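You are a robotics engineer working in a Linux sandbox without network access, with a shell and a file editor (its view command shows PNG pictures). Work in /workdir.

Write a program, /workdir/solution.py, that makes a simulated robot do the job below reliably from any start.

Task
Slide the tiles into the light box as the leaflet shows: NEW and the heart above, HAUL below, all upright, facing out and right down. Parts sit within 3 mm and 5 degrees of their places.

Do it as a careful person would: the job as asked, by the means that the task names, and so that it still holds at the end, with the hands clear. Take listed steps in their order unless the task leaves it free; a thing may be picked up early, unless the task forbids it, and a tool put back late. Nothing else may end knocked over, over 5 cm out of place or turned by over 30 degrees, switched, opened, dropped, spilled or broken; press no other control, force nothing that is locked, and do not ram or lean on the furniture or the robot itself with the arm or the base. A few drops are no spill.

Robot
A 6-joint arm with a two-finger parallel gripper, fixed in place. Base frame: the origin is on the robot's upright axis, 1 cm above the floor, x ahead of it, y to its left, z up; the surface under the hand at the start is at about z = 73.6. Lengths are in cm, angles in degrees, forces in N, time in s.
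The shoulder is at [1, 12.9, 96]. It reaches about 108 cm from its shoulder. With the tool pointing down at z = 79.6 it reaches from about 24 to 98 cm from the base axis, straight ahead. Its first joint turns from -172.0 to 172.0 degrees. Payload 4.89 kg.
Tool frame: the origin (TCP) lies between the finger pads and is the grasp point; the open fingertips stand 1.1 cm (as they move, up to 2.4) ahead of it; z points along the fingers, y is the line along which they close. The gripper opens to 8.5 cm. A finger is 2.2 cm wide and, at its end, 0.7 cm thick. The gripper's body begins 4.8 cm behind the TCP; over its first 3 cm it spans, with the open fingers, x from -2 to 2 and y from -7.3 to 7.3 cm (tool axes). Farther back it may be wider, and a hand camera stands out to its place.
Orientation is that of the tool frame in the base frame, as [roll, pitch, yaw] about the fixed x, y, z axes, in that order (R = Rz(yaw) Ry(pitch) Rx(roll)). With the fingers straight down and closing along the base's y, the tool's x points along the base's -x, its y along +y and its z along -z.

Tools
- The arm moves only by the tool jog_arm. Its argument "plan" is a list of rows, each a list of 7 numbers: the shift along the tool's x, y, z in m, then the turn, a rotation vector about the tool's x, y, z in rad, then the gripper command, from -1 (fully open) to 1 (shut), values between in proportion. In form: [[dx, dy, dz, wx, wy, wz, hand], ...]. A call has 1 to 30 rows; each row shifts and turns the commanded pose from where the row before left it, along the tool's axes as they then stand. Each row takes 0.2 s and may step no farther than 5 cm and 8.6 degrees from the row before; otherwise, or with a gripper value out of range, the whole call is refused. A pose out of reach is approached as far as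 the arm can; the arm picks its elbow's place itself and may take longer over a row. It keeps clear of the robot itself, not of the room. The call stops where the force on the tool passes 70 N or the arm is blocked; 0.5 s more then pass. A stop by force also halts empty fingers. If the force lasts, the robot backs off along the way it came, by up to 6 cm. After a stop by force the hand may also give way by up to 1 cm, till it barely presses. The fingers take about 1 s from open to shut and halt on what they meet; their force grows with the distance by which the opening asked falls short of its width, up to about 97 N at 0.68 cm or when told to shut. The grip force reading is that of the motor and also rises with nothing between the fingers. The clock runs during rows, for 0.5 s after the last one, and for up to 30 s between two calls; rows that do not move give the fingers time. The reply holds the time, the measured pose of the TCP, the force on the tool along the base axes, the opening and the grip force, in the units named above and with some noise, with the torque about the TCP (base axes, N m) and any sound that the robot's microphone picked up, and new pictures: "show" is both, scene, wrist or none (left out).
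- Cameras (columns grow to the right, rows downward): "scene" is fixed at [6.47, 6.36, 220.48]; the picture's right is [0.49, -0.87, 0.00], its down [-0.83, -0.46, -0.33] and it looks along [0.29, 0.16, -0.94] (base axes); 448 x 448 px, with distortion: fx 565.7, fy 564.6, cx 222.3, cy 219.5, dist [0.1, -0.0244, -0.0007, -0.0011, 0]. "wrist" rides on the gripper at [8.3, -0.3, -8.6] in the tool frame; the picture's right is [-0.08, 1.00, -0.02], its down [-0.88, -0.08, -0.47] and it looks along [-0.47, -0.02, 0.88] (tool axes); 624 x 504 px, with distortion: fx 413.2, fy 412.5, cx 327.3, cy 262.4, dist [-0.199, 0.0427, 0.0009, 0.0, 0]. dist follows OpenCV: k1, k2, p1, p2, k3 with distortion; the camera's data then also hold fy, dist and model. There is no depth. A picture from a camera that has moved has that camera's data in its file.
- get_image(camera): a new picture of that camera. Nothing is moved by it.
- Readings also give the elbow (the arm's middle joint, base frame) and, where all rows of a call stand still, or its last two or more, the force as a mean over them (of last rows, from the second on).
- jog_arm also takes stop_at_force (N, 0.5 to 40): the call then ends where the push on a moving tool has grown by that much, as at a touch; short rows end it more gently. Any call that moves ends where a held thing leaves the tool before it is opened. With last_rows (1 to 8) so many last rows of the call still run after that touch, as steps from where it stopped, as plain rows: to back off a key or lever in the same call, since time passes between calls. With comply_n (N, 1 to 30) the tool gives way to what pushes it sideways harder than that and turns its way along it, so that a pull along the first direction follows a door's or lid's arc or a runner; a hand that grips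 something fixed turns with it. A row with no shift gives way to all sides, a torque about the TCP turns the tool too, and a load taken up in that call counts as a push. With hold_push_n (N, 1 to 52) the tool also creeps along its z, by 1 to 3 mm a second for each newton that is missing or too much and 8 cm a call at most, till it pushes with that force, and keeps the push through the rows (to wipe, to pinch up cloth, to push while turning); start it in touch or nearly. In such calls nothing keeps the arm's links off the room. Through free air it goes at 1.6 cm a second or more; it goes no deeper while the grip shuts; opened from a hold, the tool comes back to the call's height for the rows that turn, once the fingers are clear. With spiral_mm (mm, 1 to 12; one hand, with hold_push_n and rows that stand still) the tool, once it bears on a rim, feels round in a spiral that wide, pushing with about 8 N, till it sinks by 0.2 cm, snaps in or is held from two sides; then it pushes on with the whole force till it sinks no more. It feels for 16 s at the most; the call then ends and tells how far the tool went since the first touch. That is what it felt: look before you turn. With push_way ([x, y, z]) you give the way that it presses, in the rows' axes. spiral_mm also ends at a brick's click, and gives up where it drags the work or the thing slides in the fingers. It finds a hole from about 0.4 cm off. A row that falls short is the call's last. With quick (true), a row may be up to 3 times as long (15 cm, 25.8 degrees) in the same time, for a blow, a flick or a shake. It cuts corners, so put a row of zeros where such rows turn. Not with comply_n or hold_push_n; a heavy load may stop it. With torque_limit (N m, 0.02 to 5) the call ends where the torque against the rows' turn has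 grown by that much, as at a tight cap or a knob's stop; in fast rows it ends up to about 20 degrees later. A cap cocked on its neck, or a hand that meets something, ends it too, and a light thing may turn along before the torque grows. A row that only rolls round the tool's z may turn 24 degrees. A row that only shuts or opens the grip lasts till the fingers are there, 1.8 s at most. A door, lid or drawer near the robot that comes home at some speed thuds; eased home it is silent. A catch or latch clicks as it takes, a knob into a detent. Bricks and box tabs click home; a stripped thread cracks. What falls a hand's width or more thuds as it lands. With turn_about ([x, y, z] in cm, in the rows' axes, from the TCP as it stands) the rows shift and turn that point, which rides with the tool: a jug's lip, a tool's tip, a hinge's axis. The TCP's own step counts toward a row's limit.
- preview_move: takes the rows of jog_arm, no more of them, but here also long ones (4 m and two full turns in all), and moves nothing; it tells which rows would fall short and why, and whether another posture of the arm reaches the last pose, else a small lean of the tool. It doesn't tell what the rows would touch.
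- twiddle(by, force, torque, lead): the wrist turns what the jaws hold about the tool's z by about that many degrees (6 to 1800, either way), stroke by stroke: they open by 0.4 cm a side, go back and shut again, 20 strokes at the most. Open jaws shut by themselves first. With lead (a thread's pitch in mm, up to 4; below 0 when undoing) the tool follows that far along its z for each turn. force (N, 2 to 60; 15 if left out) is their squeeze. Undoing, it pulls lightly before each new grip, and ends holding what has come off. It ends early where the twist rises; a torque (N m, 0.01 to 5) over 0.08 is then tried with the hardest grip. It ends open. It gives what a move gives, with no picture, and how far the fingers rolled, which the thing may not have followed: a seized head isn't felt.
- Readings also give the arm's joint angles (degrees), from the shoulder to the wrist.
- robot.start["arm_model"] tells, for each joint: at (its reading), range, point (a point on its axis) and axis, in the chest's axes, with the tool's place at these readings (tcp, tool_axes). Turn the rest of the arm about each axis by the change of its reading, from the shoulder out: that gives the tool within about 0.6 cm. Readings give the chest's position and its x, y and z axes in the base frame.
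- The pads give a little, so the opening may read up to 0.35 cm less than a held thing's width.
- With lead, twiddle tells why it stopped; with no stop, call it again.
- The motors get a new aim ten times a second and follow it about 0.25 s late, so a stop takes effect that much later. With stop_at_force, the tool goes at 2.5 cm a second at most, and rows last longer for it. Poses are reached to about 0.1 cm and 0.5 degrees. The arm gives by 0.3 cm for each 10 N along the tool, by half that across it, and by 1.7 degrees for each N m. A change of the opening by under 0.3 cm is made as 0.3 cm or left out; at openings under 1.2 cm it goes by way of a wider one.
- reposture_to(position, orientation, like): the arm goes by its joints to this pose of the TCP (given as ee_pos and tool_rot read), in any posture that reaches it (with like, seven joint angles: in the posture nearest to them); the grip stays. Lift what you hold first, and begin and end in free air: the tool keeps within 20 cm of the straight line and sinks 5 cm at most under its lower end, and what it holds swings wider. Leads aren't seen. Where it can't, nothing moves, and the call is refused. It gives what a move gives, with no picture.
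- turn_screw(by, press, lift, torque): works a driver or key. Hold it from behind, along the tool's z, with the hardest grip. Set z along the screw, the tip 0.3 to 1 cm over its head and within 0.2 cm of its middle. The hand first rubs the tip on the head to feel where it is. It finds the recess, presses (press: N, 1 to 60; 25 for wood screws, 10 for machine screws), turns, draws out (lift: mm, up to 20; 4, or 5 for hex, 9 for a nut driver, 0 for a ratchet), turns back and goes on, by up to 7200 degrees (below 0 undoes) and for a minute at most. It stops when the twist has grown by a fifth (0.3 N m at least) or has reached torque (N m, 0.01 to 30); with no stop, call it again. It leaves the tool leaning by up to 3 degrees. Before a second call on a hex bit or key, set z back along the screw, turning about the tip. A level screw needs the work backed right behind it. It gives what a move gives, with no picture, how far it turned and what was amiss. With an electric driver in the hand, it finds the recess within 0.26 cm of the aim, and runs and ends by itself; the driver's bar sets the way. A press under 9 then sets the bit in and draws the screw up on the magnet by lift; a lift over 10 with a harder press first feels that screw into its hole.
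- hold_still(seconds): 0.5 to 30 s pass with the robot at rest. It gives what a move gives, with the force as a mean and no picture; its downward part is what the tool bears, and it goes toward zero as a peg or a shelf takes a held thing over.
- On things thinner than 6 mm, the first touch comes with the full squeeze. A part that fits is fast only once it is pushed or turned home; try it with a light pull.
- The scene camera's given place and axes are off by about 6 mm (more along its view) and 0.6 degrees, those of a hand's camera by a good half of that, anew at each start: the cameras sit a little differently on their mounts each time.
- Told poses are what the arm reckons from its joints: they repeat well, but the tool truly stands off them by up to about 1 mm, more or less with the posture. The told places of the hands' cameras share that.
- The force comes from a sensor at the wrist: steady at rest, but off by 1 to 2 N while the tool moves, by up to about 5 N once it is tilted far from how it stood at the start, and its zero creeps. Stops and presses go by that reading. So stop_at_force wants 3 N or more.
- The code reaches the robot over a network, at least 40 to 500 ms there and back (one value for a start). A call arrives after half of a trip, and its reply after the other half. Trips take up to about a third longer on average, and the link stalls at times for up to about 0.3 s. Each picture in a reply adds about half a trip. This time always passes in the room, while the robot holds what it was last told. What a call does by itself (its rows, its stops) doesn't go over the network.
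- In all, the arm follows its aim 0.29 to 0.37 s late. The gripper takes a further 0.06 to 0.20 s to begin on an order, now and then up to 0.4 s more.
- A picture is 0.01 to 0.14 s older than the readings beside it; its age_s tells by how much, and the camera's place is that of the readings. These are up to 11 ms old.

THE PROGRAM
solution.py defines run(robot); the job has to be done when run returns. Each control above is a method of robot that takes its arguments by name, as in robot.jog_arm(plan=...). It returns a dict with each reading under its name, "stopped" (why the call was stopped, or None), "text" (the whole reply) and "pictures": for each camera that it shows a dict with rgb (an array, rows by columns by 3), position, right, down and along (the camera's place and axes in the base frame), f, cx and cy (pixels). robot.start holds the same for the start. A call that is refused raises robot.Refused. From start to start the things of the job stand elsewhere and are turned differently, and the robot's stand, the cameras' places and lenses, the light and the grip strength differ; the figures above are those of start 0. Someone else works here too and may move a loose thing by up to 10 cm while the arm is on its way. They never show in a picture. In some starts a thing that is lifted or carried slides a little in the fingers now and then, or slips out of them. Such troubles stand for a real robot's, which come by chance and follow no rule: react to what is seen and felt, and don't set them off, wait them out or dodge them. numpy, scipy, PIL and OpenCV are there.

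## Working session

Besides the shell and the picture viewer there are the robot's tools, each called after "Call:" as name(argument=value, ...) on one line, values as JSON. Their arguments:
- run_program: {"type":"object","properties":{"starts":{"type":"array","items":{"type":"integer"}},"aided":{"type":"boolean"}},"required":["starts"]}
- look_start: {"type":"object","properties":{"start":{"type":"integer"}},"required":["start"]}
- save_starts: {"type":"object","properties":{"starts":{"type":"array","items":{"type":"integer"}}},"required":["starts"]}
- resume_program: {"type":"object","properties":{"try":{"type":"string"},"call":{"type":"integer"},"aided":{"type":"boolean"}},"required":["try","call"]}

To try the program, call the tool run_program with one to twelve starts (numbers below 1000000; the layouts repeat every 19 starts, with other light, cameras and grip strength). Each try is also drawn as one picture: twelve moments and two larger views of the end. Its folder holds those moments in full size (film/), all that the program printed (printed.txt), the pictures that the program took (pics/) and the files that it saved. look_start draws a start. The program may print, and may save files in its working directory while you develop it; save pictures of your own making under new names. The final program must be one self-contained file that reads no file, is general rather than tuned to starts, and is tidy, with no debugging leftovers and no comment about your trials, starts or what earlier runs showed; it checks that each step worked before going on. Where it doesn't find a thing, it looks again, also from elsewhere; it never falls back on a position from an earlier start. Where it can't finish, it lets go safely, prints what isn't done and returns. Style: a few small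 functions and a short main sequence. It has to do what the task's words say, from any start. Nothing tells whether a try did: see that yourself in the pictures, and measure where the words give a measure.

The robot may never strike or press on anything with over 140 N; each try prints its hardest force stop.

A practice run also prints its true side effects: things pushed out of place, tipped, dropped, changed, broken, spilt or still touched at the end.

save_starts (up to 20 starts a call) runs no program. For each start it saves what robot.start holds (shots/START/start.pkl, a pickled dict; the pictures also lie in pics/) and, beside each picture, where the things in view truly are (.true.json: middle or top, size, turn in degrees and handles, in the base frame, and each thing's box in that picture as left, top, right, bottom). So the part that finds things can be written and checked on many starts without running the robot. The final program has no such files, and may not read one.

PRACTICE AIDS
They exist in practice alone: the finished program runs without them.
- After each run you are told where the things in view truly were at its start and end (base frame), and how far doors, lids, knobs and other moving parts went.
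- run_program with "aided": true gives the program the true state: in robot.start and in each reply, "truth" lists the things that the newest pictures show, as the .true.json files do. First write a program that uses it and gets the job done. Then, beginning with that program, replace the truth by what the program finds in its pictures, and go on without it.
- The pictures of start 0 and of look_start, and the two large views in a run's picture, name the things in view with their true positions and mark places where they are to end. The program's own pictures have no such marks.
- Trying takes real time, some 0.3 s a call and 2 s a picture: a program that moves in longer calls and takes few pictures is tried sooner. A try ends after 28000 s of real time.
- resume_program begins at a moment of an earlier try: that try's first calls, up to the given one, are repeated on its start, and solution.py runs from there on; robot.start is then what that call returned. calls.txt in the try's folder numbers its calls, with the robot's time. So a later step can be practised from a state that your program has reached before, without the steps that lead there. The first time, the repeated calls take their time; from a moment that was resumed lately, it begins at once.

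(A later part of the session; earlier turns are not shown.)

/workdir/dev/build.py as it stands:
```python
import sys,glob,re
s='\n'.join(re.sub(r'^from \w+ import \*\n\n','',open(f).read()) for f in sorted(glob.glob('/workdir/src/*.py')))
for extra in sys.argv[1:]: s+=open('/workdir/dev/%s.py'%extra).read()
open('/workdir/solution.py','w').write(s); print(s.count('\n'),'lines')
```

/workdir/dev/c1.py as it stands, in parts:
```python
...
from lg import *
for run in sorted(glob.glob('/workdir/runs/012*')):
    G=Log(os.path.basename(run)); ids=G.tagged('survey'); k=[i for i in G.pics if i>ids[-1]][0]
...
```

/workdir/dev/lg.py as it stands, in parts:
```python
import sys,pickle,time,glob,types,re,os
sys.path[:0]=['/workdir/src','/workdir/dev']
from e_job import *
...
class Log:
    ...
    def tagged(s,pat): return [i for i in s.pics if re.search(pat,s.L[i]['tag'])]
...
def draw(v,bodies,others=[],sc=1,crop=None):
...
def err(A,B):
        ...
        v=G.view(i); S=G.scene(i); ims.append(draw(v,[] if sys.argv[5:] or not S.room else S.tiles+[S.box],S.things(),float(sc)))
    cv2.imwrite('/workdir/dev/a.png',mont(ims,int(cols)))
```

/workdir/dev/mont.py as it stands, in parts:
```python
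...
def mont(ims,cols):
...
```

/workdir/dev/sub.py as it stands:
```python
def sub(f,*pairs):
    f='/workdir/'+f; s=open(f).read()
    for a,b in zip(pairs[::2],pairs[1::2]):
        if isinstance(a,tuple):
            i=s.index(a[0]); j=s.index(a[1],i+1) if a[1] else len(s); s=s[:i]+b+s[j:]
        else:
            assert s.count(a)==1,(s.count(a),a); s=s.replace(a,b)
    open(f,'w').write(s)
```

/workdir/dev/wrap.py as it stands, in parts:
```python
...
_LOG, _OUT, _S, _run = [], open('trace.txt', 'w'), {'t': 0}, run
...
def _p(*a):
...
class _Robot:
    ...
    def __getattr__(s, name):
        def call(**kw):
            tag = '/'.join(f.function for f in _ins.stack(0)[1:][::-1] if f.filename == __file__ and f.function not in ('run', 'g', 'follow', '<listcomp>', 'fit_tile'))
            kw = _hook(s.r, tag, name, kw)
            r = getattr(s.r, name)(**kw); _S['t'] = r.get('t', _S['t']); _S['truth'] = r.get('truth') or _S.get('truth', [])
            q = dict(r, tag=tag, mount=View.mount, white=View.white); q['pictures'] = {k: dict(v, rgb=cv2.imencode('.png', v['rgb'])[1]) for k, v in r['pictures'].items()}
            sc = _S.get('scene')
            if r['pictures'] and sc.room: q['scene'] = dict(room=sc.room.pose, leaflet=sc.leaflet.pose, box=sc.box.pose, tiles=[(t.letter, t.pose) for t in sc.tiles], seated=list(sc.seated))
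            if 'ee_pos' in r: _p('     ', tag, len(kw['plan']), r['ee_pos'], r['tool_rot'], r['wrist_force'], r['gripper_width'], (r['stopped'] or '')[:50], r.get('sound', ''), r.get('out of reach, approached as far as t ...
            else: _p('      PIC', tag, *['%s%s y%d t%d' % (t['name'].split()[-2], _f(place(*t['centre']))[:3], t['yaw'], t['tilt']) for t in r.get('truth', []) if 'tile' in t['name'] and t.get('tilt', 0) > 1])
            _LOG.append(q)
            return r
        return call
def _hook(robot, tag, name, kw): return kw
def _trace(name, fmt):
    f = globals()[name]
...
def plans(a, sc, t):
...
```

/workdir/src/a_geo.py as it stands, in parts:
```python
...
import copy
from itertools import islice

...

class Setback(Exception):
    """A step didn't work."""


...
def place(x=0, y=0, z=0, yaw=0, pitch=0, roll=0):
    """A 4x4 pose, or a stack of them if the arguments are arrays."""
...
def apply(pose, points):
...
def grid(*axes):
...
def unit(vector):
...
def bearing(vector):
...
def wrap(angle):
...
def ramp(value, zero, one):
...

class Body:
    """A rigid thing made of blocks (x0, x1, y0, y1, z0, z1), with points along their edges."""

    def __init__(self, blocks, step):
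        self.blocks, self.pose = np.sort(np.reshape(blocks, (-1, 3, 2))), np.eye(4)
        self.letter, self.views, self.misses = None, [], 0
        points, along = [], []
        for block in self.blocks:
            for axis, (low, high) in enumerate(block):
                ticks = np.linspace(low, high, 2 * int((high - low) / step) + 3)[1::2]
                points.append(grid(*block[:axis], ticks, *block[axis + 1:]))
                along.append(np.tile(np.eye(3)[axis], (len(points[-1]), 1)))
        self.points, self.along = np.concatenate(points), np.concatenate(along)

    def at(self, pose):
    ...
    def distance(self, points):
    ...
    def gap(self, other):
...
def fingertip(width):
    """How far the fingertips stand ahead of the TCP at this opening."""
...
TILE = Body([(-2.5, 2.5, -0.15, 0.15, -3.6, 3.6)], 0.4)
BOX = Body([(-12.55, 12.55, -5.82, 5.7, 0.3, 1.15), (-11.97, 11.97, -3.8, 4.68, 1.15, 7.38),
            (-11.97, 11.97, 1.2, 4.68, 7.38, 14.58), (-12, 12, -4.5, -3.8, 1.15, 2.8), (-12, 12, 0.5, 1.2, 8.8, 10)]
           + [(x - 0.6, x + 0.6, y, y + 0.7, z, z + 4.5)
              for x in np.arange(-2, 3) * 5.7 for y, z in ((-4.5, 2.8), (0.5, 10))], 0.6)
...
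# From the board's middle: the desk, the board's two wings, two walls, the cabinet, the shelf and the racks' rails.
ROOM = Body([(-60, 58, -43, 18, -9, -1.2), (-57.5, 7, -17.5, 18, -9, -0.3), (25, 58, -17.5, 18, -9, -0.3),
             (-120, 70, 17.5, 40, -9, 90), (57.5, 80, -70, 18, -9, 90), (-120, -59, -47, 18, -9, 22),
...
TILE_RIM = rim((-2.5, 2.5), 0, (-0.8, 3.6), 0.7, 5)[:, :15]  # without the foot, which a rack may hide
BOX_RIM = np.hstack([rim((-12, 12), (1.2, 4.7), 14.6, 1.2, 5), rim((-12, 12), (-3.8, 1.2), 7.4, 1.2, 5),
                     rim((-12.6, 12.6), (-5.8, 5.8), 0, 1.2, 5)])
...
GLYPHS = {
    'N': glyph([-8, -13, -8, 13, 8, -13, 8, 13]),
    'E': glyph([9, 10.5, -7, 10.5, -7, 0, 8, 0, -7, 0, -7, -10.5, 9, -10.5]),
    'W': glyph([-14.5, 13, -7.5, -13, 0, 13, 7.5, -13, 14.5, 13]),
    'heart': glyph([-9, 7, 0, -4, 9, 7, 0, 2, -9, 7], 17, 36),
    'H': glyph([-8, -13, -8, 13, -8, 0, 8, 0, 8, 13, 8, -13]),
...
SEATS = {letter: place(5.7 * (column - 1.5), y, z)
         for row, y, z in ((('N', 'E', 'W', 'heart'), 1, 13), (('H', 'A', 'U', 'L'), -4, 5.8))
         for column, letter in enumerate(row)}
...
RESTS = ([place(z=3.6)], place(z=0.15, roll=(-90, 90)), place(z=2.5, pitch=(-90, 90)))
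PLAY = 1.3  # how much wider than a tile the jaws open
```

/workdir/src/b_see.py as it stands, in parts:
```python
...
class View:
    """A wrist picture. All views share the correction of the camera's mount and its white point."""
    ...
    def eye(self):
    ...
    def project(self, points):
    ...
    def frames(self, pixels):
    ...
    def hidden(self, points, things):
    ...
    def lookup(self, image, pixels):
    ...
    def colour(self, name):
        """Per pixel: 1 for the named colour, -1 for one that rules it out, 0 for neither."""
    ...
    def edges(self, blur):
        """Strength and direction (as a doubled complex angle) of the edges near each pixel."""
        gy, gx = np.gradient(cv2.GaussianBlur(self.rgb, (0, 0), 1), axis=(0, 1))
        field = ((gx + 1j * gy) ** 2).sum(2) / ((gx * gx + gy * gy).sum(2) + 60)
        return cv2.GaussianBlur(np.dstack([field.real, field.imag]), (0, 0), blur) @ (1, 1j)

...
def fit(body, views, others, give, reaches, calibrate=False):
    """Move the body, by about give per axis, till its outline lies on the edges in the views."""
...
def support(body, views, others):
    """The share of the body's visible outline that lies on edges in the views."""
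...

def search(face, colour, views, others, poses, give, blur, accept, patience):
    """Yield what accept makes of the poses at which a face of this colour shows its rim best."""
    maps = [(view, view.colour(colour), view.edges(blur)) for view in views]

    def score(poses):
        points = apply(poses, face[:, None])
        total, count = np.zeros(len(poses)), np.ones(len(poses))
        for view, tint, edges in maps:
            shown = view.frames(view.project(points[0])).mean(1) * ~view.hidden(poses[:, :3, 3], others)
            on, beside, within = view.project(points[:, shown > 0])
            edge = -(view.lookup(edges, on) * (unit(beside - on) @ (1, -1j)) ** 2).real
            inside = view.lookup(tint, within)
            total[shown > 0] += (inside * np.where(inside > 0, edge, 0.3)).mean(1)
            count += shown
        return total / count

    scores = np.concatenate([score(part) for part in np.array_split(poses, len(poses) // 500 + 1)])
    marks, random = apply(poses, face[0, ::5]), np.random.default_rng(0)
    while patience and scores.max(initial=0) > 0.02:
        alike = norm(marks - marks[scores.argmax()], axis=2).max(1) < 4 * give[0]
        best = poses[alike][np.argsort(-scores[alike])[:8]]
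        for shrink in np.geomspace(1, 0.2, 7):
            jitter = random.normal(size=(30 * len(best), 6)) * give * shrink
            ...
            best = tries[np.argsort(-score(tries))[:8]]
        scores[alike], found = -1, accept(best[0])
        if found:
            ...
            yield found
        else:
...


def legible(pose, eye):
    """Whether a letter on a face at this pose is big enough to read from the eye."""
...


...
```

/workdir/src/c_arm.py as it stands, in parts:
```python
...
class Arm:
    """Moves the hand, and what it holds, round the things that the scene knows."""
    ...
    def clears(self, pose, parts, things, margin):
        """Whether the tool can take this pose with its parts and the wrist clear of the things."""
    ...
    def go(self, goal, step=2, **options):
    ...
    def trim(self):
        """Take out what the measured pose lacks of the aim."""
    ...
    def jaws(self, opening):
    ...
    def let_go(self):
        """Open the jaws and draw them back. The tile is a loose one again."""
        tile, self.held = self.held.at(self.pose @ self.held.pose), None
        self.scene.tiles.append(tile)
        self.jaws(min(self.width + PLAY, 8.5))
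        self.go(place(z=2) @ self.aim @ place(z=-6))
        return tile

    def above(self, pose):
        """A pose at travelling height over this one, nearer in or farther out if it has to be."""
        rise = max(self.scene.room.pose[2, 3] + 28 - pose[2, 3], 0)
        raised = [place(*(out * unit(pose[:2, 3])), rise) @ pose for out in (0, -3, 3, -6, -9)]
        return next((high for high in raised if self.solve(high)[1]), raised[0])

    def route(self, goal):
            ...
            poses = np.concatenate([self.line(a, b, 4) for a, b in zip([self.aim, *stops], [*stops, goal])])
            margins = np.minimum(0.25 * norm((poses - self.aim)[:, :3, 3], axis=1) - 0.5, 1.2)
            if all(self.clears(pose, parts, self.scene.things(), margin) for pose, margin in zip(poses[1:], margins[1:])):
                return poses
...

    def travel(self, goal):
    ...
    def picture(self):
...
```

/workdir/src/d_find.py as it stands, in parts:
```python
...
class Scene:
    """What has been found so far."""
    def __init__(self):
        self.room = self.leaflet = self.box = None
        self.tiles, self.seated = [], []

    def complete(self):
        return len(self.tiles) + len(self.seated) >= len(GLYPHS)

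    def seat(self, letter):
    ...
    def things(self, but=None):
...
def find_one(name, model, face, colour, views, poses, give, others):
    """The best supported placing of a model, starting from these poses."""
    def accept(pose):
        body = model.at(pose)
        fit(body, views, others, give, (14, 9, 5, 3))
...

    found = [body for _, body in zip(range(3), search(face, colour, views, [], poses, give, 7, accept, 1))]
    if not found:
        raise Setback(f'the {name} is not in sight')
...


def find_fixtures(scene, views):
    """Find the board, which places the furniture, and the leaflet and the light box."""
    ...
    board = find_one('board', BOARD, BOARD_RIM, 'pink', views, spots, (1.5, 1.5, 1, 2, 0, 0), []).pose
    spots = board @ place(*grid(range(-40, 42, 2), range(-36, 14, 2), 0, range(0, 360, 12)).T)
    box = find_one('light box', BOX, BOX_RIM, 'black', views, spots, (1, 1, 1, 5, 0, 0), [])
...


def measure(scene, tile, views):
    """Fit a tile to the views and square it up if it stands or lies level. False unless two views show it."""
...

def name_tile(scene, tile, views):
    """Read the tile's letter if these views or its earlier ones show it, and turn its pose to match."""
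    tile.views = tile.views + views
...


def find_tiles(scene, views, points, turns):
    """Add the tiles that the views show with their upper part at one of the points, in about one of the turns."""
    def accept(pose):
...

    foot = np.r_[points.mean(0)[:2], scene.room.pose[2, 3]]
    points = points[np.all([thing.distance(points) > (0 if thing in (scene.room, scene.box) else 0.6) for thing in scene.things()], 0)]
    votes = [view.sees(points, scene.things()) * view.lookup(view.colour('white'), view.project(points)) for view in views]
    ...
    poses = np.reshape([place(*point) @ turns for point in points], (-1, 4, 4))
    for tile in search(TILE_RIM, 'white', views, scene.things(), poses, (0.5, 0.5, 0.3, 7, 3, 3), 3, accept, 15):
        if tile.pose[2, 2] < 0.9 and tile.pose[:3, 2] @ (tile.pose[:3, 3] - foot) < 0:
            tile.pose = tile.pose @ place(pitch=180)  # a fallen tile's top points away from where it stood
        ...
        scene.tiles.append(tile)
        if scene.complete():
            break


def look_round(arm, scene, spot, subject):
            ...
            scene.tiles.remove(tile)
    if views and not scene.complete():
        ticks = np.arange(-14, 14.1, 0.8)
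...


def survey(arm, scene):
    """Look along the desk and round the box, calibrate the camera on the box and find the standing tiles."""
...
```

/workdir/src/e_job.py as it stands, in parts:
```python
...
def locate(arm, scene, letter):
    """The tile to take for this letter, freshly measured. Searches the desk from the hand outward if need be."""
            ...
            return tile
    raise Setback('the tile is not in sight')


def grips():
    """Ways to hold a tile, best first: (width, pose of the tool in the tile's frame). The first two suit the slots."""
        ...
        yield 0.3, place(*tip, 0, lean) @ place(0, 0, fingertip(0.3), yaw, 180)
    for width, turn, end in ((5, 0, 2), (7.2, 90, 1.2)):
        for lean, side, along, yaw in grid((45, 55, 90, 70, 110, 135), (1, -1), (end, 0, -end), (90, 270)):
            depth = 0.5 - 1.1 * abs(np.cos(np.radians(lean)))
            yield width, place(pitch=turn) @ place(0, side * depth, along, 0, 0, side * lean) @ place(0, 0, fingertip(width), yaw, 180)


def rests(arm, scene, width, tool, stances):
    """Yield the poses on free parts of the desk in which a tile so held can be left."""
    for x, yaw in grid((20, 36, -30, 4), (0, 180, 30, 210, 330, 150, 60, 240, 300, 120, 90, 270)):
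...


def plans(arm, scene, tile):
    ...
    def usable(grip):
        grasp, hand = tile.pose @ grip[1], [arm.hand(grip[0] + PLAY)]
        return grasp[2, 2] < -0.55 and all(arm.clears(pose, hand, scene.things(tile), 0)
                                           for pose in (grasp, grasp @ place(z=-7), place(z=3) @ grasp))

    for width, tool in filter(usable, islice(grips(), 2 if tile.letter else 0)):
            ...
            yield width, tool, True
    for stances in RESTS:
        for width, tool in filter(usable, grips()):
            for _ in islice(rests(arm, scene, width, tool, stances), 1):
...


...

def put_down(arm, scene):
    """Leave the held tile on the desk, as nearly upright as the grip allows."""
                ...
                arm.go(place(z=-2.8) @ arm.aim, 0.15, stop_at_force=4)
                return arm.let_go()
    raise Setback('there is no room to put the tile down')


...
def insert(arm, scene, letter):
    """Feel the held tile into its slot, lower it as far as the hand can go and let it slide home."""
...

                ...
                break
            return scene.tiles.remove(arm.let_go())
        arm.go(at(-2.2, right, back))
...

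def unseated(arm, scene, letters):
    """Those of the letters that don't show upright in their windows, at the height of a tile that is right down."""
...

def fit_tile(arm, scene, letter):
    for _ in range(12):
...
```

```bash
cd /workdir && cp -r src dev/src_012 && python3 - <<'E'
import sys; sys.path[:0]=['dev']
from sub import sub
sub('src/a_geo.py',
"self.letter, self.views, self.misses = None, [], 0","self.letter, self.views = None, []",
"(-60, 58, -43, 18, -9, -1.2), (-57.5, 7, -17.5, 18, -9, -0.3), (25, 58, -17.5, 18, -9, -0.3)","(-60, 58, -43, 18, -9, -1.35), (-57.5, 7, -17.5, 18, -9, -0.45), (25, 58, -17.5, 18, -9, -0.45)",
"class Body:",'''def apart(pose, other):
    """How far a tile's corners lie apart between two poses."""
    corners = grid((-2.5, 2.5), 0, (-3.6, 3.6))
    return norm(apply(pose, corners) - apply(other, corners), axis=-1).max(-1)


class Body:''')
sub('src/c_arm.py',
"        self.scene.tiles.append(tile)\n","        self.scene.tiles.append(tile)\n        self.scene.released = tile.pose\n",
"(0, -3, 3, -6, -9)","(0, -3, 3, -6, 6, -9, 9)",
"""            margins = np.minimum(0.25 * norm((poses - self.aim)[:, :3, 3], axis=1) - 0.5, 1.2)
""","""            gone, left = (norm((poses - end)[:, :3, 3], axis=1) for end in (self.aim, goal))
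            margins = np.minimum(np.minimum(gone - 2, left) / 4, 1.2)
""")
sub('src/d_find.py',
"        self.tiles, self.seated = [], []\n","        self.tiles, self.seated, self.misses, self.released = [], [], [], np.eye(4)\n",
"    foot = np.r_[points.mean(0)[:2], scene.room.pose[2, 3]]\n","",
("        if tile.pose[2, 2] < 0.9 and tile.pose[:3, 2] @","        name_tile(scene, tile, views)\n        scene.tiles.append"),
"""        top, moved = scene.released[:3, 2], unit((tile.pose - scene.released)[:3, 3] * (1, 1, 0))
        if tile.pose[:3, 2] @ (top + top[2] * moved) < 0:  # a fallen tile's upper end points away from where it stood
            tile.pose = tile.pose @ place(pitch=180)
""")
sub('src/e_job.py',
("    for width, turn, end in ((5, 0, 2)","def rests("),
'''    for width, turn, end in ((5, 0, 2), (7.2, 90, 1.2)):
        for twist, lean, side, along, yaw in grid((0, 16, -16), (55, 45, 90, 70, 110, 135), (1, -1), (end, 0, -end), (-90, 90)):
            depth = 0.5 + width / 2 * abs(np.sin(np.radians(twist))) - 1.1 * abs(np.cos(np.radians(lean)))
            tip = place(pitch=turn) @ place(yaw=twist) @ place(0, side * depth, along, roll=side * lean)
            yield width, tip @ place(0, 0, fingertip(width), side * yaw, 180)


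''',
("    for stances in RESTS:\n        for width, tool in filter","def put_down("),
'''    options = list(filter(usable, grips()))
    level = [(width, tool) for width, tool in options if width < 1 or abs(tile.pose @ tool)[2, 1] < 0.15]
    for choice, stances in product((level, options), RESTS):
        for width, tool in choice:
            for _ in islice(rests(arm, scene, width, tool, stances), 1):
                yield width, tool, False


def pick(arm, scene, tile):
    """Lift the tile, with another grip after each miss. True if it is held fit for its slot."""
    width, tool, to_slot = next(plans(arm, scene, tile), (None, None, None))
    if not width:
        raise Setback('the tile is out of reach')
    scene.misses.append(tile.pose @ tool)
    arm.jaws(width + PLAY)
    arm.travel(tile.pose @ tool @ place(z=-7))
    view = arm.picture()
    if not measure(scene, tile, tile.views[-3:] + [view]) or support(tile, [view], scene.things(tile)) < 0.3:
        raise Setback('the tile is not where it was')
    grasp = tile.pose @ tool
    arm.go(grasp @ place(z=-3.5))
    arm.trim()
    arm.go(grasp, 0.3, stop_at_force=5)
    if apart(arm.aim, grasp) > 0.9:
        arm.go(grasp @ place(z=-7))
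        raise Setback('the fingers met something')
    arm.jaws(max(width - 0.7, 0))
    scene.tiles.remove(tile)
    arm.held = TILE.at(place(z=(inv(arm.pose) @ grasp)[2, 3]) @ inv(tool))
    arm.held.letter = tile.letter
    arm.go(place(z=3) @ arm.aim, 1)
    scene.misses.clear()
    return to_slot


def measure_in_hand(arm):
    """See whether a tile that is held by its edges has slid between the fingers."""
    views, tile = [arm.picture()], TILE.at(arm.pose @ arm.held.pose)
    fit(tile, views, [], (0.05, 0.5, 0.5, 0.5, 0.5, 5), (30, 20, 12, 6, 3))
    if support(tile, views, []) > 0.55 and 0.35 < apart(tile.pose, arm.pose @ arm.held.pose) < 2.5:
        arm.held.pose = inv(arm.pose) @ tile.pose


''',
"""        return grasp[2, 2] < -0.55 and all(arm.clears(pose, hand, scene.things(tile), 0)
                                           for pose in (grasp, grasp @ place(z=-7), place(z=3) @ grasp))
""","""        return grasp[2, 2] < -0.55 and all(apart(grasp, miss) > 0.8 for miss in scene.misses) and all(
            arm.clears(pose, hand, scene.things(tile), 0) for pose in (grasp, grasp @ place(z=-7), place(z=3) @ grasp))
""",
"return scene.tiles.remove(arm.let_go())","return arm.let_go()",
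("def fit_tile(",None),
'''def attempt(arm, scene, letter):
    """Bring a tile one step nearer to its seat. Gives the tile once it is seen seated."""
    if arm.held:
        put_down(arm, scene)
        survey(arm, scene)
    tile = locate(arm, scene, letter)
    if apart(tile.pose, scene.seat(letter)) > 0.5:
        if not pick(arm, scene, tile):
            return put_down(arm, scene)
        tile = insert(arm, scene, letter)
    return None if unseated(arm, scene, [letter]) else tile


def fit_tile(arm, scene, letter):
    for _ in range(ATTEMPTS):
        try:
            if tile := attempt(arm, scene, letter):
                scene.tiles.remove(tile)
                return scene.seated.append(letter)
        except Setback as reason:
            print(f'{letter}: {reason}; trying again.')
    raise Failure(f'{letter} could not be fitted')


def withdraw(arm, scene):
    """Put down what the hand holds and raise it."""
    with suppress(Failure, arm.robot.Refused):
        if arm.held:
            put_down(arm, scene)
        arm.travel(arm.above(arm.aim))


def run(robot):
    scene = Scene()
    arm = Arm(robot, scene)
    try:
        survey(arm, scene)
        for letter in SEATS:
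            fit_tile(arm, scene, letter)
        missing = unseated(arm, scene, list(SEATS))
    except (Failure, robot.Refused) as reason:
        print(f'Stopped: {reason}.')
        missing = [letter for letter in SEATS if letter not in scene.seated]
    withdraw(arm, scene)
    print('Not done: ' + ', '.join(missing) if missing else 'All tiles are seated.')
''',
"                return arm.let_go()\n    raise Setback('there is no room","                arm.let_go()\n                return\n    raise Setback('there is no room",
"raise Setback('the tile is not in sight')","raise Failure(f'the tile {letter} is not in sight')")
sub('src/a_geo.py',"from itertools import islice","from contextlib import suppress\nfrom itertools import islice, product",
'''class Setback(Exception):
    """A step didn't work."""''','''class Failure(Exception):
    """The job can't be finished."""


class Setback(Failure):
    """A step didn't work, but may be tried again."""''',
"PLAY = 1.3","ATTEMPTS = 20  # per tile\nPLAY = 1.3")
sub('dev/wrap.py',"r = getattr(s.r, name)(**kw);","r = _post(getattr(s.r, name)(**kw));","def _hook(robot, tag, name, kw): return kw","def _hook(robot, tag, name, kw): return kw\ndef _post(r): return r",
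"'fit_tile'))","'fit_tile', 'attempt'))","seated=list(sc.seated))","seated=list(sc.seated), released=sc.released)")
E
cat > dev/drop.py <<'E'

# ---- drop injection
_rng = np.random.default_rng(); _D = dict(left=set(_rng.choice(list(SEATS), 5, replace=False)), row=None, fire=False)
def _hook(robot, tag, name, kw):
    arm = _S.get('arm')
    if name != 'jog_arm' or arm is None or not arm.held: return kw
    plan = [list(r) for r in kw['plan']]; hand = max(1 - (arm.width + 1.0) / 4.25, -1)
    if tag == 'pick/go' and arm.held.letter in _D['left']:
        _D['left'].discard(arm.held.letter)
        _D['row'] = None if _rng.random() < .25 else int(_rng.choice([3, 4, 4, 5, 6, 7, 8, 9, 10, 11, 12, 12, 14, 16, 23]))
        if _D['row'] is None:
            _D['fire'] = True; return dict(kw, plan=plan + [[0] * 6 + [hand]])
    elif _D['row'] and tag in ('insert/travel', 'put_down'):
        plan = plan[:_D['row']]; _D['row'] = None; _D['fire'] = True
        for r in plan[-2:]: r[6] = hand
        return dict(kw, plan=plan)
    return kw
def _post(r):
    if _D['fire']: _D['fire'] = False; _p('INJECT'); return dict(r, stopped='injected', text=r['text'] + ' left the tool')
    return r
_ainit = Arm.__init__
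def _ai(s, *a): _ainit(s, *a); _S['arm'] = s
Arm.__init__ = _ai
ATTEMPTS = 10
_fit_tile = fit_tile
def fit_tile(arm, scene, letter):
    try: _fit_tile(arm, scene, letter)
    except Failure as e: print('FAIL', e); _p('FAIL', e)
E
python3 dev/build.py wrap drop && python3 -c "import solution" && cat > dev/h1.py <<'E'
"""survey benchmark: python3 h1.py glob"""
import sys; sys.path[:0]=['/workdir/dev']
from lg import *
from multiprocessing import Pool
cv2.setNumThreads(1)
def one(run):
    G=Log(os.path.basename(run)); ids=G.tagged('^survey'); k=[i for i in G.pics if i not in ids][0]; ids=[i for i in ids if i<k]
    V=[G.view(i) for i in ids]; S=G.scene(k); G.view(k); S.tiles=[]
    T={n:t for v in V for n,t in v.T.items() if 'tile' in n}; log=[]; m=measure
    def mm(*a): r=m(*a); log.append('+' if r else '.'); return r
    d_find.measure=mm; t0=time.process_time()
    find_tiles(S,V,apply(S.room.pose, grid(np.arange(-58, 58, 0.7), np.arange(-40, 17, 0.7), 6.2)),place(z=-2.6, yaw=range(0, 180, 15)))
    miss=[n for n,t in T.items() if all(norm(x.pose[:3,3]-t['centre'])>.6 for x in S.tiles)]
    print(G.run,len(S.tiles),''.join(log),'MISS' if miss else '',miss,round(time.process_time()-t0),flush=True)
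if __name__=='__main__': Pool(2).map(one,sorted(sum((glob.glob('/workdir/runs/'+a) for a in sys.argv[1:]),[])),1)
E
export OMP_NUM_THREADS=1 OPENBLAS_NUM_THREADS=1; python3 dev/h1.py '012*'; python3 - <<'E'
import sys; sys.path[:0]=['/workdir/dev']
from sub import sub
sub('src/b_see.py',"((gx * gx + gy * gy).sum(2) + 60)","(cv2.dilate((gx * gx + gy * gy).sum(2), np.ones((5, 5))) + 30)")
E
python3 dev/h1.py '012*'
```

```text
944 lines
012_start10 10 +.+++.++.+.++...+  [] 18
012_start1 10 ++++..+.++.......++....+  [] 23
012_start15 10 ++.++.++...+++......+  [] 21
012_start17 9 +.++.+.+..+..+++.+...... MISS ['letter w tile'] 24
012_start2 10 ++.+..+..+.+..++++...+  [] 23
012_start3 9 +++++.+.+..+.........+.. MISS ['letter u tile'] 24
012_start5 10 ++++..++++++  [] 15
012_start8 9 +++.++...++....+.....+.. MISS ['letter e tile'] 23
012_start10 10 ++.+++.+++.+.+  [] 16
012_start1 10 +++++....+++..+......+  [] 22
012_start15 10 ++.++.+++..++.....+  [] 20
012_start17 10 .+..+++.+...++.++.+.+  [] 23
012_start2 10 +++.+...+.+.+..++.....+  [] 24
012_start3 10 +++++++.+.+.....+  [] 19
012_start5 10 +++.++.+++++  [] 14
012_start8 10 ++++.++.+...+....+....+  [] 21
```

```bash
cd /workdir && export OMP_NUM_THREADS=1 OPENBLAS_NUM_THREADS=1; python3 - <<'E'
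import sys; sys.path[:0]=['/workdir/dev']
from sub import sub
sub('src/b_see.py',"(inside * np.where(inside > 0, edge, 0.3))","(inside * np.where(inside > 0, edge - abs(view.lookup(edges, within)) * (colour == 'white') * 0.7, 0.3))")
E
python3 dev/h1.py '012*';  python3 - <<'E'
import sys; sys.path[:0]=['/workdir/dev']
from sub import sub
sub('src/b_see.py',"(5, 5))) + 30)","(5, 5))) + 12)")
E
python3 dev/h1.py '012*'
```

```text
012_start1 5 +++.++ MISS ['letter n tile', 'letter e tile', 'letter w tile', 'heart tile', 'letter l tile'] 9
012_start10 10 +++++++++...+  [] 15
012_start15 7 +++++++ MISS ['heart tile', 'letter h tile', 'letter a tile'] 10
012_start17 10 +++++++.+++  [] 14
012_start2 6 +.++.++.+ MISS ['heart tile', 'letter a tile', 'letter u tile', 'letter t tile'] 12
012_start3 8 ++++++++ MISS ['letter w tile', 'heart tile'] 12
012_start5 10 +++++++++.+  [] 14
012_start8 9 ++++++++..+. MISS ['heart tile'] 14
012_start1 4 +++.+ MISS ['letter n tile', 'letter e tile', 'letter w tile', 'heart tile', 'letter a tile', 'letter l tile'] 9
012_start10 10 +++++++++.+  [] 14
012_start15 7 +++++++ MISS ['heart tile', 'letter h tile', 'letter a tile'] 11
012_start17 10 +++++++.+++  [] 15
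012_start2 6 +.+.+++.+ MISS ['heart tile', 'letter a tile', 'letter u tile', 'letter t tile'] 13
012_start3 8 ++++++++ MISS ['letter w tile', 'heart tile'] 12
012_start5 10 +++++++++.+  [] 14
012_start8 9 ++++++++..+. MISS ['heart tile'] 14
```

```bash
cd /workdir && export OMP_NUM_THREADS=1 OPENBLAS_NUM_THREADS=1; python3 - <<'E'
import sys; sys.path[:0]=['/workdir/dev']
from sub import sub
sub('src/b_see.py',"(5, 5))) + 12)","(5, 5))) + 25)","* 0.7, 0.3","* 0.3, 0.3")
E
python3 dev/h1.py '012*';  python3 - <<'E'
import sys; sys.path[:0]=['/workdir/dev']
from sub import sub
sub('src/b_see.py',"            on, beside, within = view","""            if colour == 'white':
                shown = shown * ramp(abs((unit(view.eye - poses[:, :3, 3]) * poses[:, :3, 1]).sum(1)), 0.05, 0.4)
            on, beside, within = view""",
"total[shown > 0] += (inside","total[shown > 0] += shown[shown > 0] ** (colour == 'white') * (inside")
E
python3 dev/h1.py '012*'
```

```text
012_start10 10 +++++++++..+  [] 15
012_start1 10 +++++.++...+...+.+  [] 19
012_start15 10 +++++.++++......+..+  [] 21
012_start17 10 ++...++++.++.++  [] 18
012_start3 10 +++++++++..+  [] 15
012_start2 10 ++++..++.+..+....+...+  [] 23
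012_start5 10 ++++++++.++  [] 15
012_start8 10 ++++++++...+.....+  [] 19
012_start10 10 ++++++++++  [] 14
012_start1 10 ++++++++.....+.+  [] 18
012_start15 10 +++++++++..+  [] 15
012_start17 10 ++++++.++.+.....+  [] 20
012_start2 10 +.++++.++++....+  [] 19
012_start3 10 ++++++++++  [] 14
012_start5 10 +++++++++.+  [] 14
012_start8 10 +++++++++..+  [] 14
```

```bash
cd /workdir && export OMP_NUM_THREADS=1 OPENBLAS_NUM_THREADS=1; python3 - <<'E'
import sys; sys.path[:0]=['/workdir/dev']
from sub import sub
sub('src/b_see.py',("        points = apply(poses, face[:, None])","        return total / count"),
'''        points = apply(poses, face[:, None])
        normals = poses[:, :3, :3] @ unit(np.cross(*(face[1:, 0] - face[0, 0])))
        total, count = np.zeros(len(poses)), np.ones(len(poses))
        for view, tint, edges in maps:
            facing = ramp(abs((unit(view.eye - poses[:, :3, 3]) * normals).sum(1)), 0.05, 0.4)
            shown = facing * view.frames(view.project(points[0])).mean(1) * ~view.hidden(poses[:, :3, 3], others)
            on, beside, within = view.project(points[:, shown > 0])
            edge = -(view.lookup(edges, on) * (unit(beside - on) @ (1, -1j)) ** 2).real
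            inside, clutter = view.lookup(tint, within), 0.3 * abs(view.lookup(edges, within))
            total[shown > 0] += facing[shown > 0] * (inside * np.where(inside > 0, edge - clutter, 0.3)).mean(1)
            count += shown
''',"scores.max(initial=0) > 0.02","scores.max(initial=0) > 0.01",
("        field = ((gx + 1j","        return cv2.GaussianBlur(np.dstack"),
"""        field = ((gx + 1j * gy) ** 2).sum(2) / (cv2.dilate((gx * gx + gy * gy).sum(2), np.ones((5, 5))) + 25)
""")
sub('src/d_find.py',"accept, 15)","accept, 20)")
E
cat > dev/h2.py <<'E'
"""fixture benchmark"""
import sys; sys.path[:0]=['/workdir/dev']
from lg import *
from multiprocessing import Pool
cv2.setNumThreads(1)
def one(run):
    G=Log(os.path.basename(run)); ids=G.tagged('^survey'); k=[i for i in G.pics if i not in ids][0]
    V=[G.view(i) for i in ids[:5]]; S=G.scene(k); G.view(k); View.mount=np.eye(4); N=Scene(); find_fixtures(N,V)
    print(G.run,err(S.room.pose,N.room.pose)[[0,1,2,5]],err(S.box.pose,N.box.pose)[[0,1,2,5]],err(S.leaflet.pose,N.leaflet.pose)[[0,1,2,5]],flush=True)
if __name__=='__main__': Pool(2).map(one,sorted(sum((glob.glob('/workdir/runs/'+a) for a in sys.argv[1:]),[])),1)
E
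python3 dev/h2.py '012*'; python3 dev/build.py wrap drop; rm -rf runs/009* runs/010* dev/cache_*; df -h . | tail -1
```

```text
012_start10 [-0.13 -0.01  0.41 -0.03] [-0.12  0.05  0.5  -0.36] [-1.46  0.54 -1.62 -0.35]
012_start15 [ 0.5  -0.51  0.85 -0.14] [ 0.22 -0.47  0.66 -0.32] [ 0.24 -0.63  0.4  -0.31]
012_start17 [ 0.49  0.    0.24 -0.39] [-0.04  0.47  0.03 -0.35] [0.48 0.22 0.22 0.15]
012_start2 [ 0.46  0.35  0.57 -0.24] [ 0.37  0.62  0.06 -0.14] [0.3  0.24 0.61 1.24]
012_start3 [ 0.4  -0.38  0.35 -0.22] [ 0.1  -0.37  0.35 -0.36] [ 0.3  -0.53  0.07 -0.48]
012_start5 [ 0.13 -0.42  0.08  0.15] [-0.15 -0.38  0.04  0.11] [-0.12 -0.43 -0.25 -0.31]
012_start8 [ 1.41 -0.23 -0.47 -0.14] [ 0.02 -0.16 -0.33 -0.06] [ 0.09  0.03 -0.45 -0.79]
946 lines
/dev/vda        252G  4.1G   78G   5% /multiprocessing.pool.RemoteTraceback: 
"""
Traceback (most recent call last):
  File "/workdir/dev/h2.py", line 8, in one
    V=[G.view(i) for i in ids[:5]]; S=G.scene(k); G.view(k); View.mount=np.eye(4); N=Scene(); find_fixtures(N,V)
                                                                                              ~~~~~~~~~~~~~^^^^^
  File "/workdir/src/d_find.py", line 47, in find_fixtures
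    box = find_one('light box', BOX, BOX_RIM, 'black', views, spots, (1, 1, 1, 5, 0, 0), [])
  File "/workdir/src/d_find.py", line 38, in find_one
    raise Setback(f'the {name} is not in sight')
a_geo.Setback: the light box is not in sight
"""

The above exception was the direct cause of the following exception:

Traceback (most recent call last):
  File "/workdir/dev/h2.py", line 10, in <module>
    if __name__=='__main__': Pool(2).map(one,sorted(sum((glob.glob('/workdir/runs/'+a) for a in sys.argv[1:]),[])),1)
                             ~~~~~~~~~~~^^^^^^^^^^^^^^^^^^^^^^^^^^^^^^^^^^^^^^^^^^^^^^^^^^^^^^^^^^^^^^^^^^^^^^^^^^^^^
a_geo.Setback: the light box is not in sight
```

```bash
cd /workdir && export OMP_NUM_THREADS=1 OPENBLAS_NUM_THREADS=1; python3 - <<'E'
import sys; sys.path[:0]=['/workdir/dev']
from lg import *
ims=[]
for run in sorted(glob.glob('runs/012*')):
    G=Log(os.path.basename(run)); ids=G.tagged('^survey'); k=[i for i in G.pics if i not in ids][0]
    V=[G.view(i) for i in ids[:5]]; S=G.scene(k); G.view(k); out=[]
    for v in V:
        on,beside,within=v.project(apply(S.box.pose[None],BOX_RIM[:,None]))
        if v.frames(on).mean()>.6:
            E=v.edges(7); edge=-(v.lookup(E,on)*(unit(beside-on)@(1,-1j))**2).real; ins=v.lookup(v.colour('black'),within)
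            g=np.log((v.rgb+1)/View.white)[...,1]
            out.append('e%.2f c%.2f in%.2f g%.2f/%.2f'%(edge.mean(),abs(v.lookup(E,within)).mean(),ins.mean(),*np.percentile(v.lookup(g,within)[v.frames(within)],[50,90])))
            if G.run=='012_start1': ims.append(draw(v,[],[],.6))
    print(G.run,out)
cv2.imwrite('dev/a.png',mont(ims,3))
E
```

```text
012_start1 ['e0.09 c0.07 in0.88 g-1.64/-1.46', 'e0.10 c0.09 in0.97 g-1.50/-1.31']
012_start10 ['e0.08 c0.09 in0.93 g-1.52/-1.36', 'e0.09 c0.08 in0.97 g-1.57/-1.47']
012_start15 ['e0.09 c0.09 in0.93 g-1.32/-1.16', 'e0.09 c0.06 in0.87 g-1.43/-1.28']
012_start17 ['e0.10 c0.06 in1.00 g-1.58/-1.38', 'e0.11 c0.07 in1.00 g-1.68/-1.36']
012_start2 ['e0.10 c0.09 in0.82 g-1.50/-1.40', 'e0.09 c0.09 in0.95 g-1.42/-1.30', 'e0.08 c0.08 in0.98 g-1.60/-1.48']
012_start3 ['e0.09 c0.08 in0.96 g-1.40/-1.26', 'e0.08 c0.08 in0.97 g-1.48/-1.34']
012_start5 ['e0.09 c0.07 in0.87 g-1.63/-1.46', 'e0.10 c0.09 in0.97 g-1.46/-1.37']
012_start8 ['e0.08 c0.07 in0.90 g-1.46/-1.29', 'e0.06 c0.05 in0.66 g-1.49/-1.42']
```

View /workdir/dev/a.png

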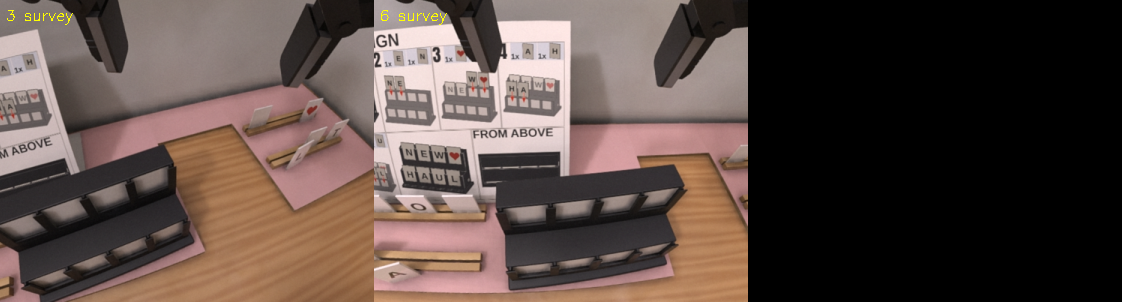

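```bash
cd /workdir && export OMP_NUM_THREADS=1 OPENBLAS_NUM_THREADS=1; python3 - <<'E'
import sys; sys.path[:0]=['/workdir/dev']
from sub import sub
sub('src/b_see.py',"(0, 0), blur) @ (1, 1j)","(0, 0), blur) @ (blur, blur * 1j)","edge - clutter, 0.3)","edge - clutter, 0.7)","scores.max(initial=0) > 0.01","scores.max(initial=0) > 0.02")
E
python3 dev/h2.py '012*'; python3 dev/h1.py '012*'; python3 dev/build.py wrap drop
```

```text
012_start10 [-0.13 -0.01  0.41 -0.03] [-0.12  0.05  0.51 -0.35] [-1.38  0.65 -1.68 -0.54]
012_start1 [ 0.14  0.21 -0.47 -0.15] [  0.48  -0.89  -1.56 178.48] [ 0.25  0.44 -0.21  0.89]
012_start15 [ 0.49 -0.51  0.85 -0.14] [ 0.22 -0.47  0.66 -0.32] [ 0.24 -0.63  0.39 -0.3 ]
012_start17 [ 0.48  0.    0.24 -0.39] [-0.04  0.47  0.04 -0.34] [0.47 0.22 0.21 0.15]
012_start2 [ 0.46  0.35  0.57 -0.24] [ 0.36  0.62  0.06 -0.14] [0.29 0.26 0.6  1.29]
012_start3 [ 0.39 -0.38  0.35 -0.22] [ 0.1  -0.37  0.34 -0.36] [ 0.3  -0.53  0.07 -0.48]
012_start5 [ 0.13 -0.42  0.09  0.15] [-0.15 -0.38  0.03  0.14] [-0.12 -0.42 -0.25 -0.29]
012_start8 [ 1.41 -0.23 -0.47 -0.13] [  0.09  -3.63  -0.16 179.68] [-0.21  1.01 -0.24  0.55]
012_start10 10 ++++++++++  [] 13
012_start1 10 ++++++++....+..+  [] 17
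012_start15 10 +++++++++...+  [] 15
012_start17 10 ++++++.++.++  [] 15
012_start2 10 +.++++.++++..+  [] 17
012_start3 10 ++++++++++  [] 14
012_start8 10 ++++++++++  [] 13
012_start5 10 ++++++++++  [] 14
946 lines
```

```bash
cd /workdir && export OMP_NUM_THREADS=1 OPENBLAS_NUM_THREADS=1; python3 - <<'E'
import sys; sys.path[:0]=['/workdir/dev']
from sub import sub
sub('src/b_see.py',
"def search(face, colour, views, others, poses, give, blur, accept, patience):","def search(face, colour, views, others, poses, give, blur, taken=()):",
'Yield what accept makes of the poses at which a face of this colour shows its rim best.','Yield the poses at which a face of this colour shows its rim best, leaving out places that are taken.',
"    while patience and scores.max(initial=0) > 0.02:","    while scores.max(initial=0) > 0.02:",
("        scores[alike], found = -1","def legible"),
'''        yield best[0]
        scores[np.any([alike] + [body.distance(poses[:, :3, 3]) < 1.5 for body in taken], 0)] = 0


''')
sub('src/d_find.py',
("    def accept(pose):\n        body = model.at","    if not found:"),
'''    found = [model.at(pose) for pose in islice(search(face, colour, views, [], poses, give, 7), 6)]
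    for body in found:
        fit(body, views, others, give, (14, 9, 5, 3))
''',
("def find_tiles(","    points = points[np.all("),
'''def has_room(scene, tile):
    """Whether a tile can be here: in no other thing, and not just drawn on the leaflet."""
    middle = tile.pose[None, :3, 3]
    return scene.leaflet.distance(middle)[0] > 0.6 and all(
        tile.gap(thing) > -0.4 and thing.distance(middle)[0] > 0 and norm(middle - thing.pose[:3, 3]) > 1.5
        for thing in scene.things())


def find_tiles(scene, views, points, turns):
    """Add the tiles that the views show with their upper part at one of the points, in about one of the turns."""
''',
("    for tile in search(TILE_RIM","        top, moved"),
'''    found, wanted = [], scene.missing()
    for pose in islice(search(TILE_RIM, 'white', views, scene.things(), poses, (0.5, 0.5, 0.3, 7, 3, 3), 3, found), wanted + 18):
        tile = TILE.at(pose)
        if not (measure(scene, tile, views) and has_room(scene, tile)):
            continue
''',
"        if scene.complete():\n            break","        found.append(tile)\n        if not scene.missing():\n            break",
"    if views and not scene.complete():","    if views and scene.missing():",
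"""    def complete(self):
        return len(self.tiles) + len(self.seated) >= len(GLYPHS)""","""    def missing(self):
        return len(GLYPHS) - len(self.tiles) - len(self.seated)""")
sub('dev/h2.py',"def one(run):","def mx(found,key):\n    print('   ',[(round(float(key(b)),2),round(bearing(b.pose[:,0]))) for b in found]) if found[0].blocks is BOX.blocks else 0\n    return max(found,key=key)\nd_find.max=mx\ndef one(run):")
E
time python3 dev/h2.py '012*'; python3 dev/build.py wrap drop
```

```text
    [(0.83, -38), (0.83, -38), (0.44, 143), (0.44, 143)]
012_start10 [-0.13 -0.01  0.41 -0.03] [-0.12  0.05  0.5  -0.35] [-0.05 -0.21  0.31  0.11]
    [(0.4, 130), (0.25, 53), (0.33, -154), (0.71, -47), (0.31, -150), (0.28, 53)]
012_start1 [ 0.15  0.21 -0.46 -0.15] [ 0.23  0.19 -0.27 -0.05] [ 0.25  0.45 -0.21  0.92]
    [(0.8, -50), (0.3, 129), (0.37, -154), (0.32, -155), (0.25, -135), (0.27, 40)]
012_start15 [ 0.49 -0.51  0.85 -0.14] [ 0.22 -0.48  0.66 -0.31] [ 0.24 -0.63  0.4  -0.32]
    [(0.96, -126), (0.53, 54), (0.53, 54), (0.95, -126), (0.95, -126), (0.53, 54)]
012_start17 [ 0.49  0.    0.24 -0.39] [-0.05  0.47  0.03 -0.35] [0.48 0.22 0.21 0.16]
    [(0.67, -43), (0.54, 137), (0.68, -43), (0.21, 46), (0.55, 137)]
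012_start2 [ 0.46  0.35  0.57 -0.24] [ 0.37  0.62  0.06 -0.13] [0.3  0.24 0.6  1.25]
    [(0.73, -49), (0.4, 131), (0.33, 39), (0.29, -127), (0.28, -128), (0.2, 27)]
012_start3 [ 0.39 -0.38  0.35 -0.22] [ 0.1  -0.37  0.34 -0.36] [ 0.3  -0.53  0.08 -0.48]
    [(0.69, -37), (0.5, 143), (0.69, -37), (0.49, 143), (0.43, 140), (0.51, 143)]
012_start5 [ 0.14 -0.42  0.09  0.15] [-0.15 -0.38  0.03  0.13] [-0.12 -0.43 -0.25 -0.3 ]
    [(0.42, 128), (0.75, -52), (0.15, -152), (0.75, -52), (0.16, -153), (0.24, 46)]
012_start8 [ 1.41 -0.23 -0.47 -0.13] [ 0.02 -0.16 -0.33 -0.06] [ 0.1   0.   -0.46 -0.82]
945 lines
real	0m55.737s
user	1m48.035s
sys	0m0.611s
```

```bash
cd /workdir && export OMP_NUM_THREADS=1 OPENBLAS_NUM_THREADS=1; python3 - <<'E'
import sys; sys.path[:0]=['/workdir/dev']
from sub import sub
sub('src/d_find.py',"grid(range(-40, 42, 2), range(-36, 14, 2), 0, range(0, 360, 12))","grid(np.arange(-40, 40, 1.5), np.arange(-36, 12, 1.5), 0, range(0, 360, 8))","give, 7), 6)","give, 7), 8)")
E
time python3 dev/h2.py '012*' | grep -v '^012'; python3 dev/build.py wrap drop
```

```text
    [(0.83, -38), (0.45, 143), (0.83, -38)]
    [(0.71, -47), (0.32, 136), (0.31, -141), (0.34, -153), (0.31, 53), (0.26, 33), (0.34, 52), (0.71, -47)]
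    [(0.37, 132), (0.8, -50), (0.34, -152), (0.32, -135), (0.26, -155), (0.35, 39), (0.35, -154), (0.36, -153)]
    [(0.96, -126), (0.95, -126), (0.53, 54), (0.53, 54)]
    [(0.67, -43), (0.55, 137), (0.66, -43), (0.55, 137), (0.55, 137)]
    [(0.72, -49), (0.4, 131), (0.3, -127), (0.24, 30), (0.29, -127), (0.34, 27), (0.22, 26), (0.25, -135)]
    [(0.69, -37), (0.5, 143), (0.51, 143), (0.69, -37)]
    [(0.42, 128), (0.75, -52), (0.15, -152), (0.16, -152), (0.31, -150), (0.2, 49), (0.25, 51), (0.76, -52)]
945 lines
real	1m19.371s
user	2m28.847s
sys	0m1.084s
```

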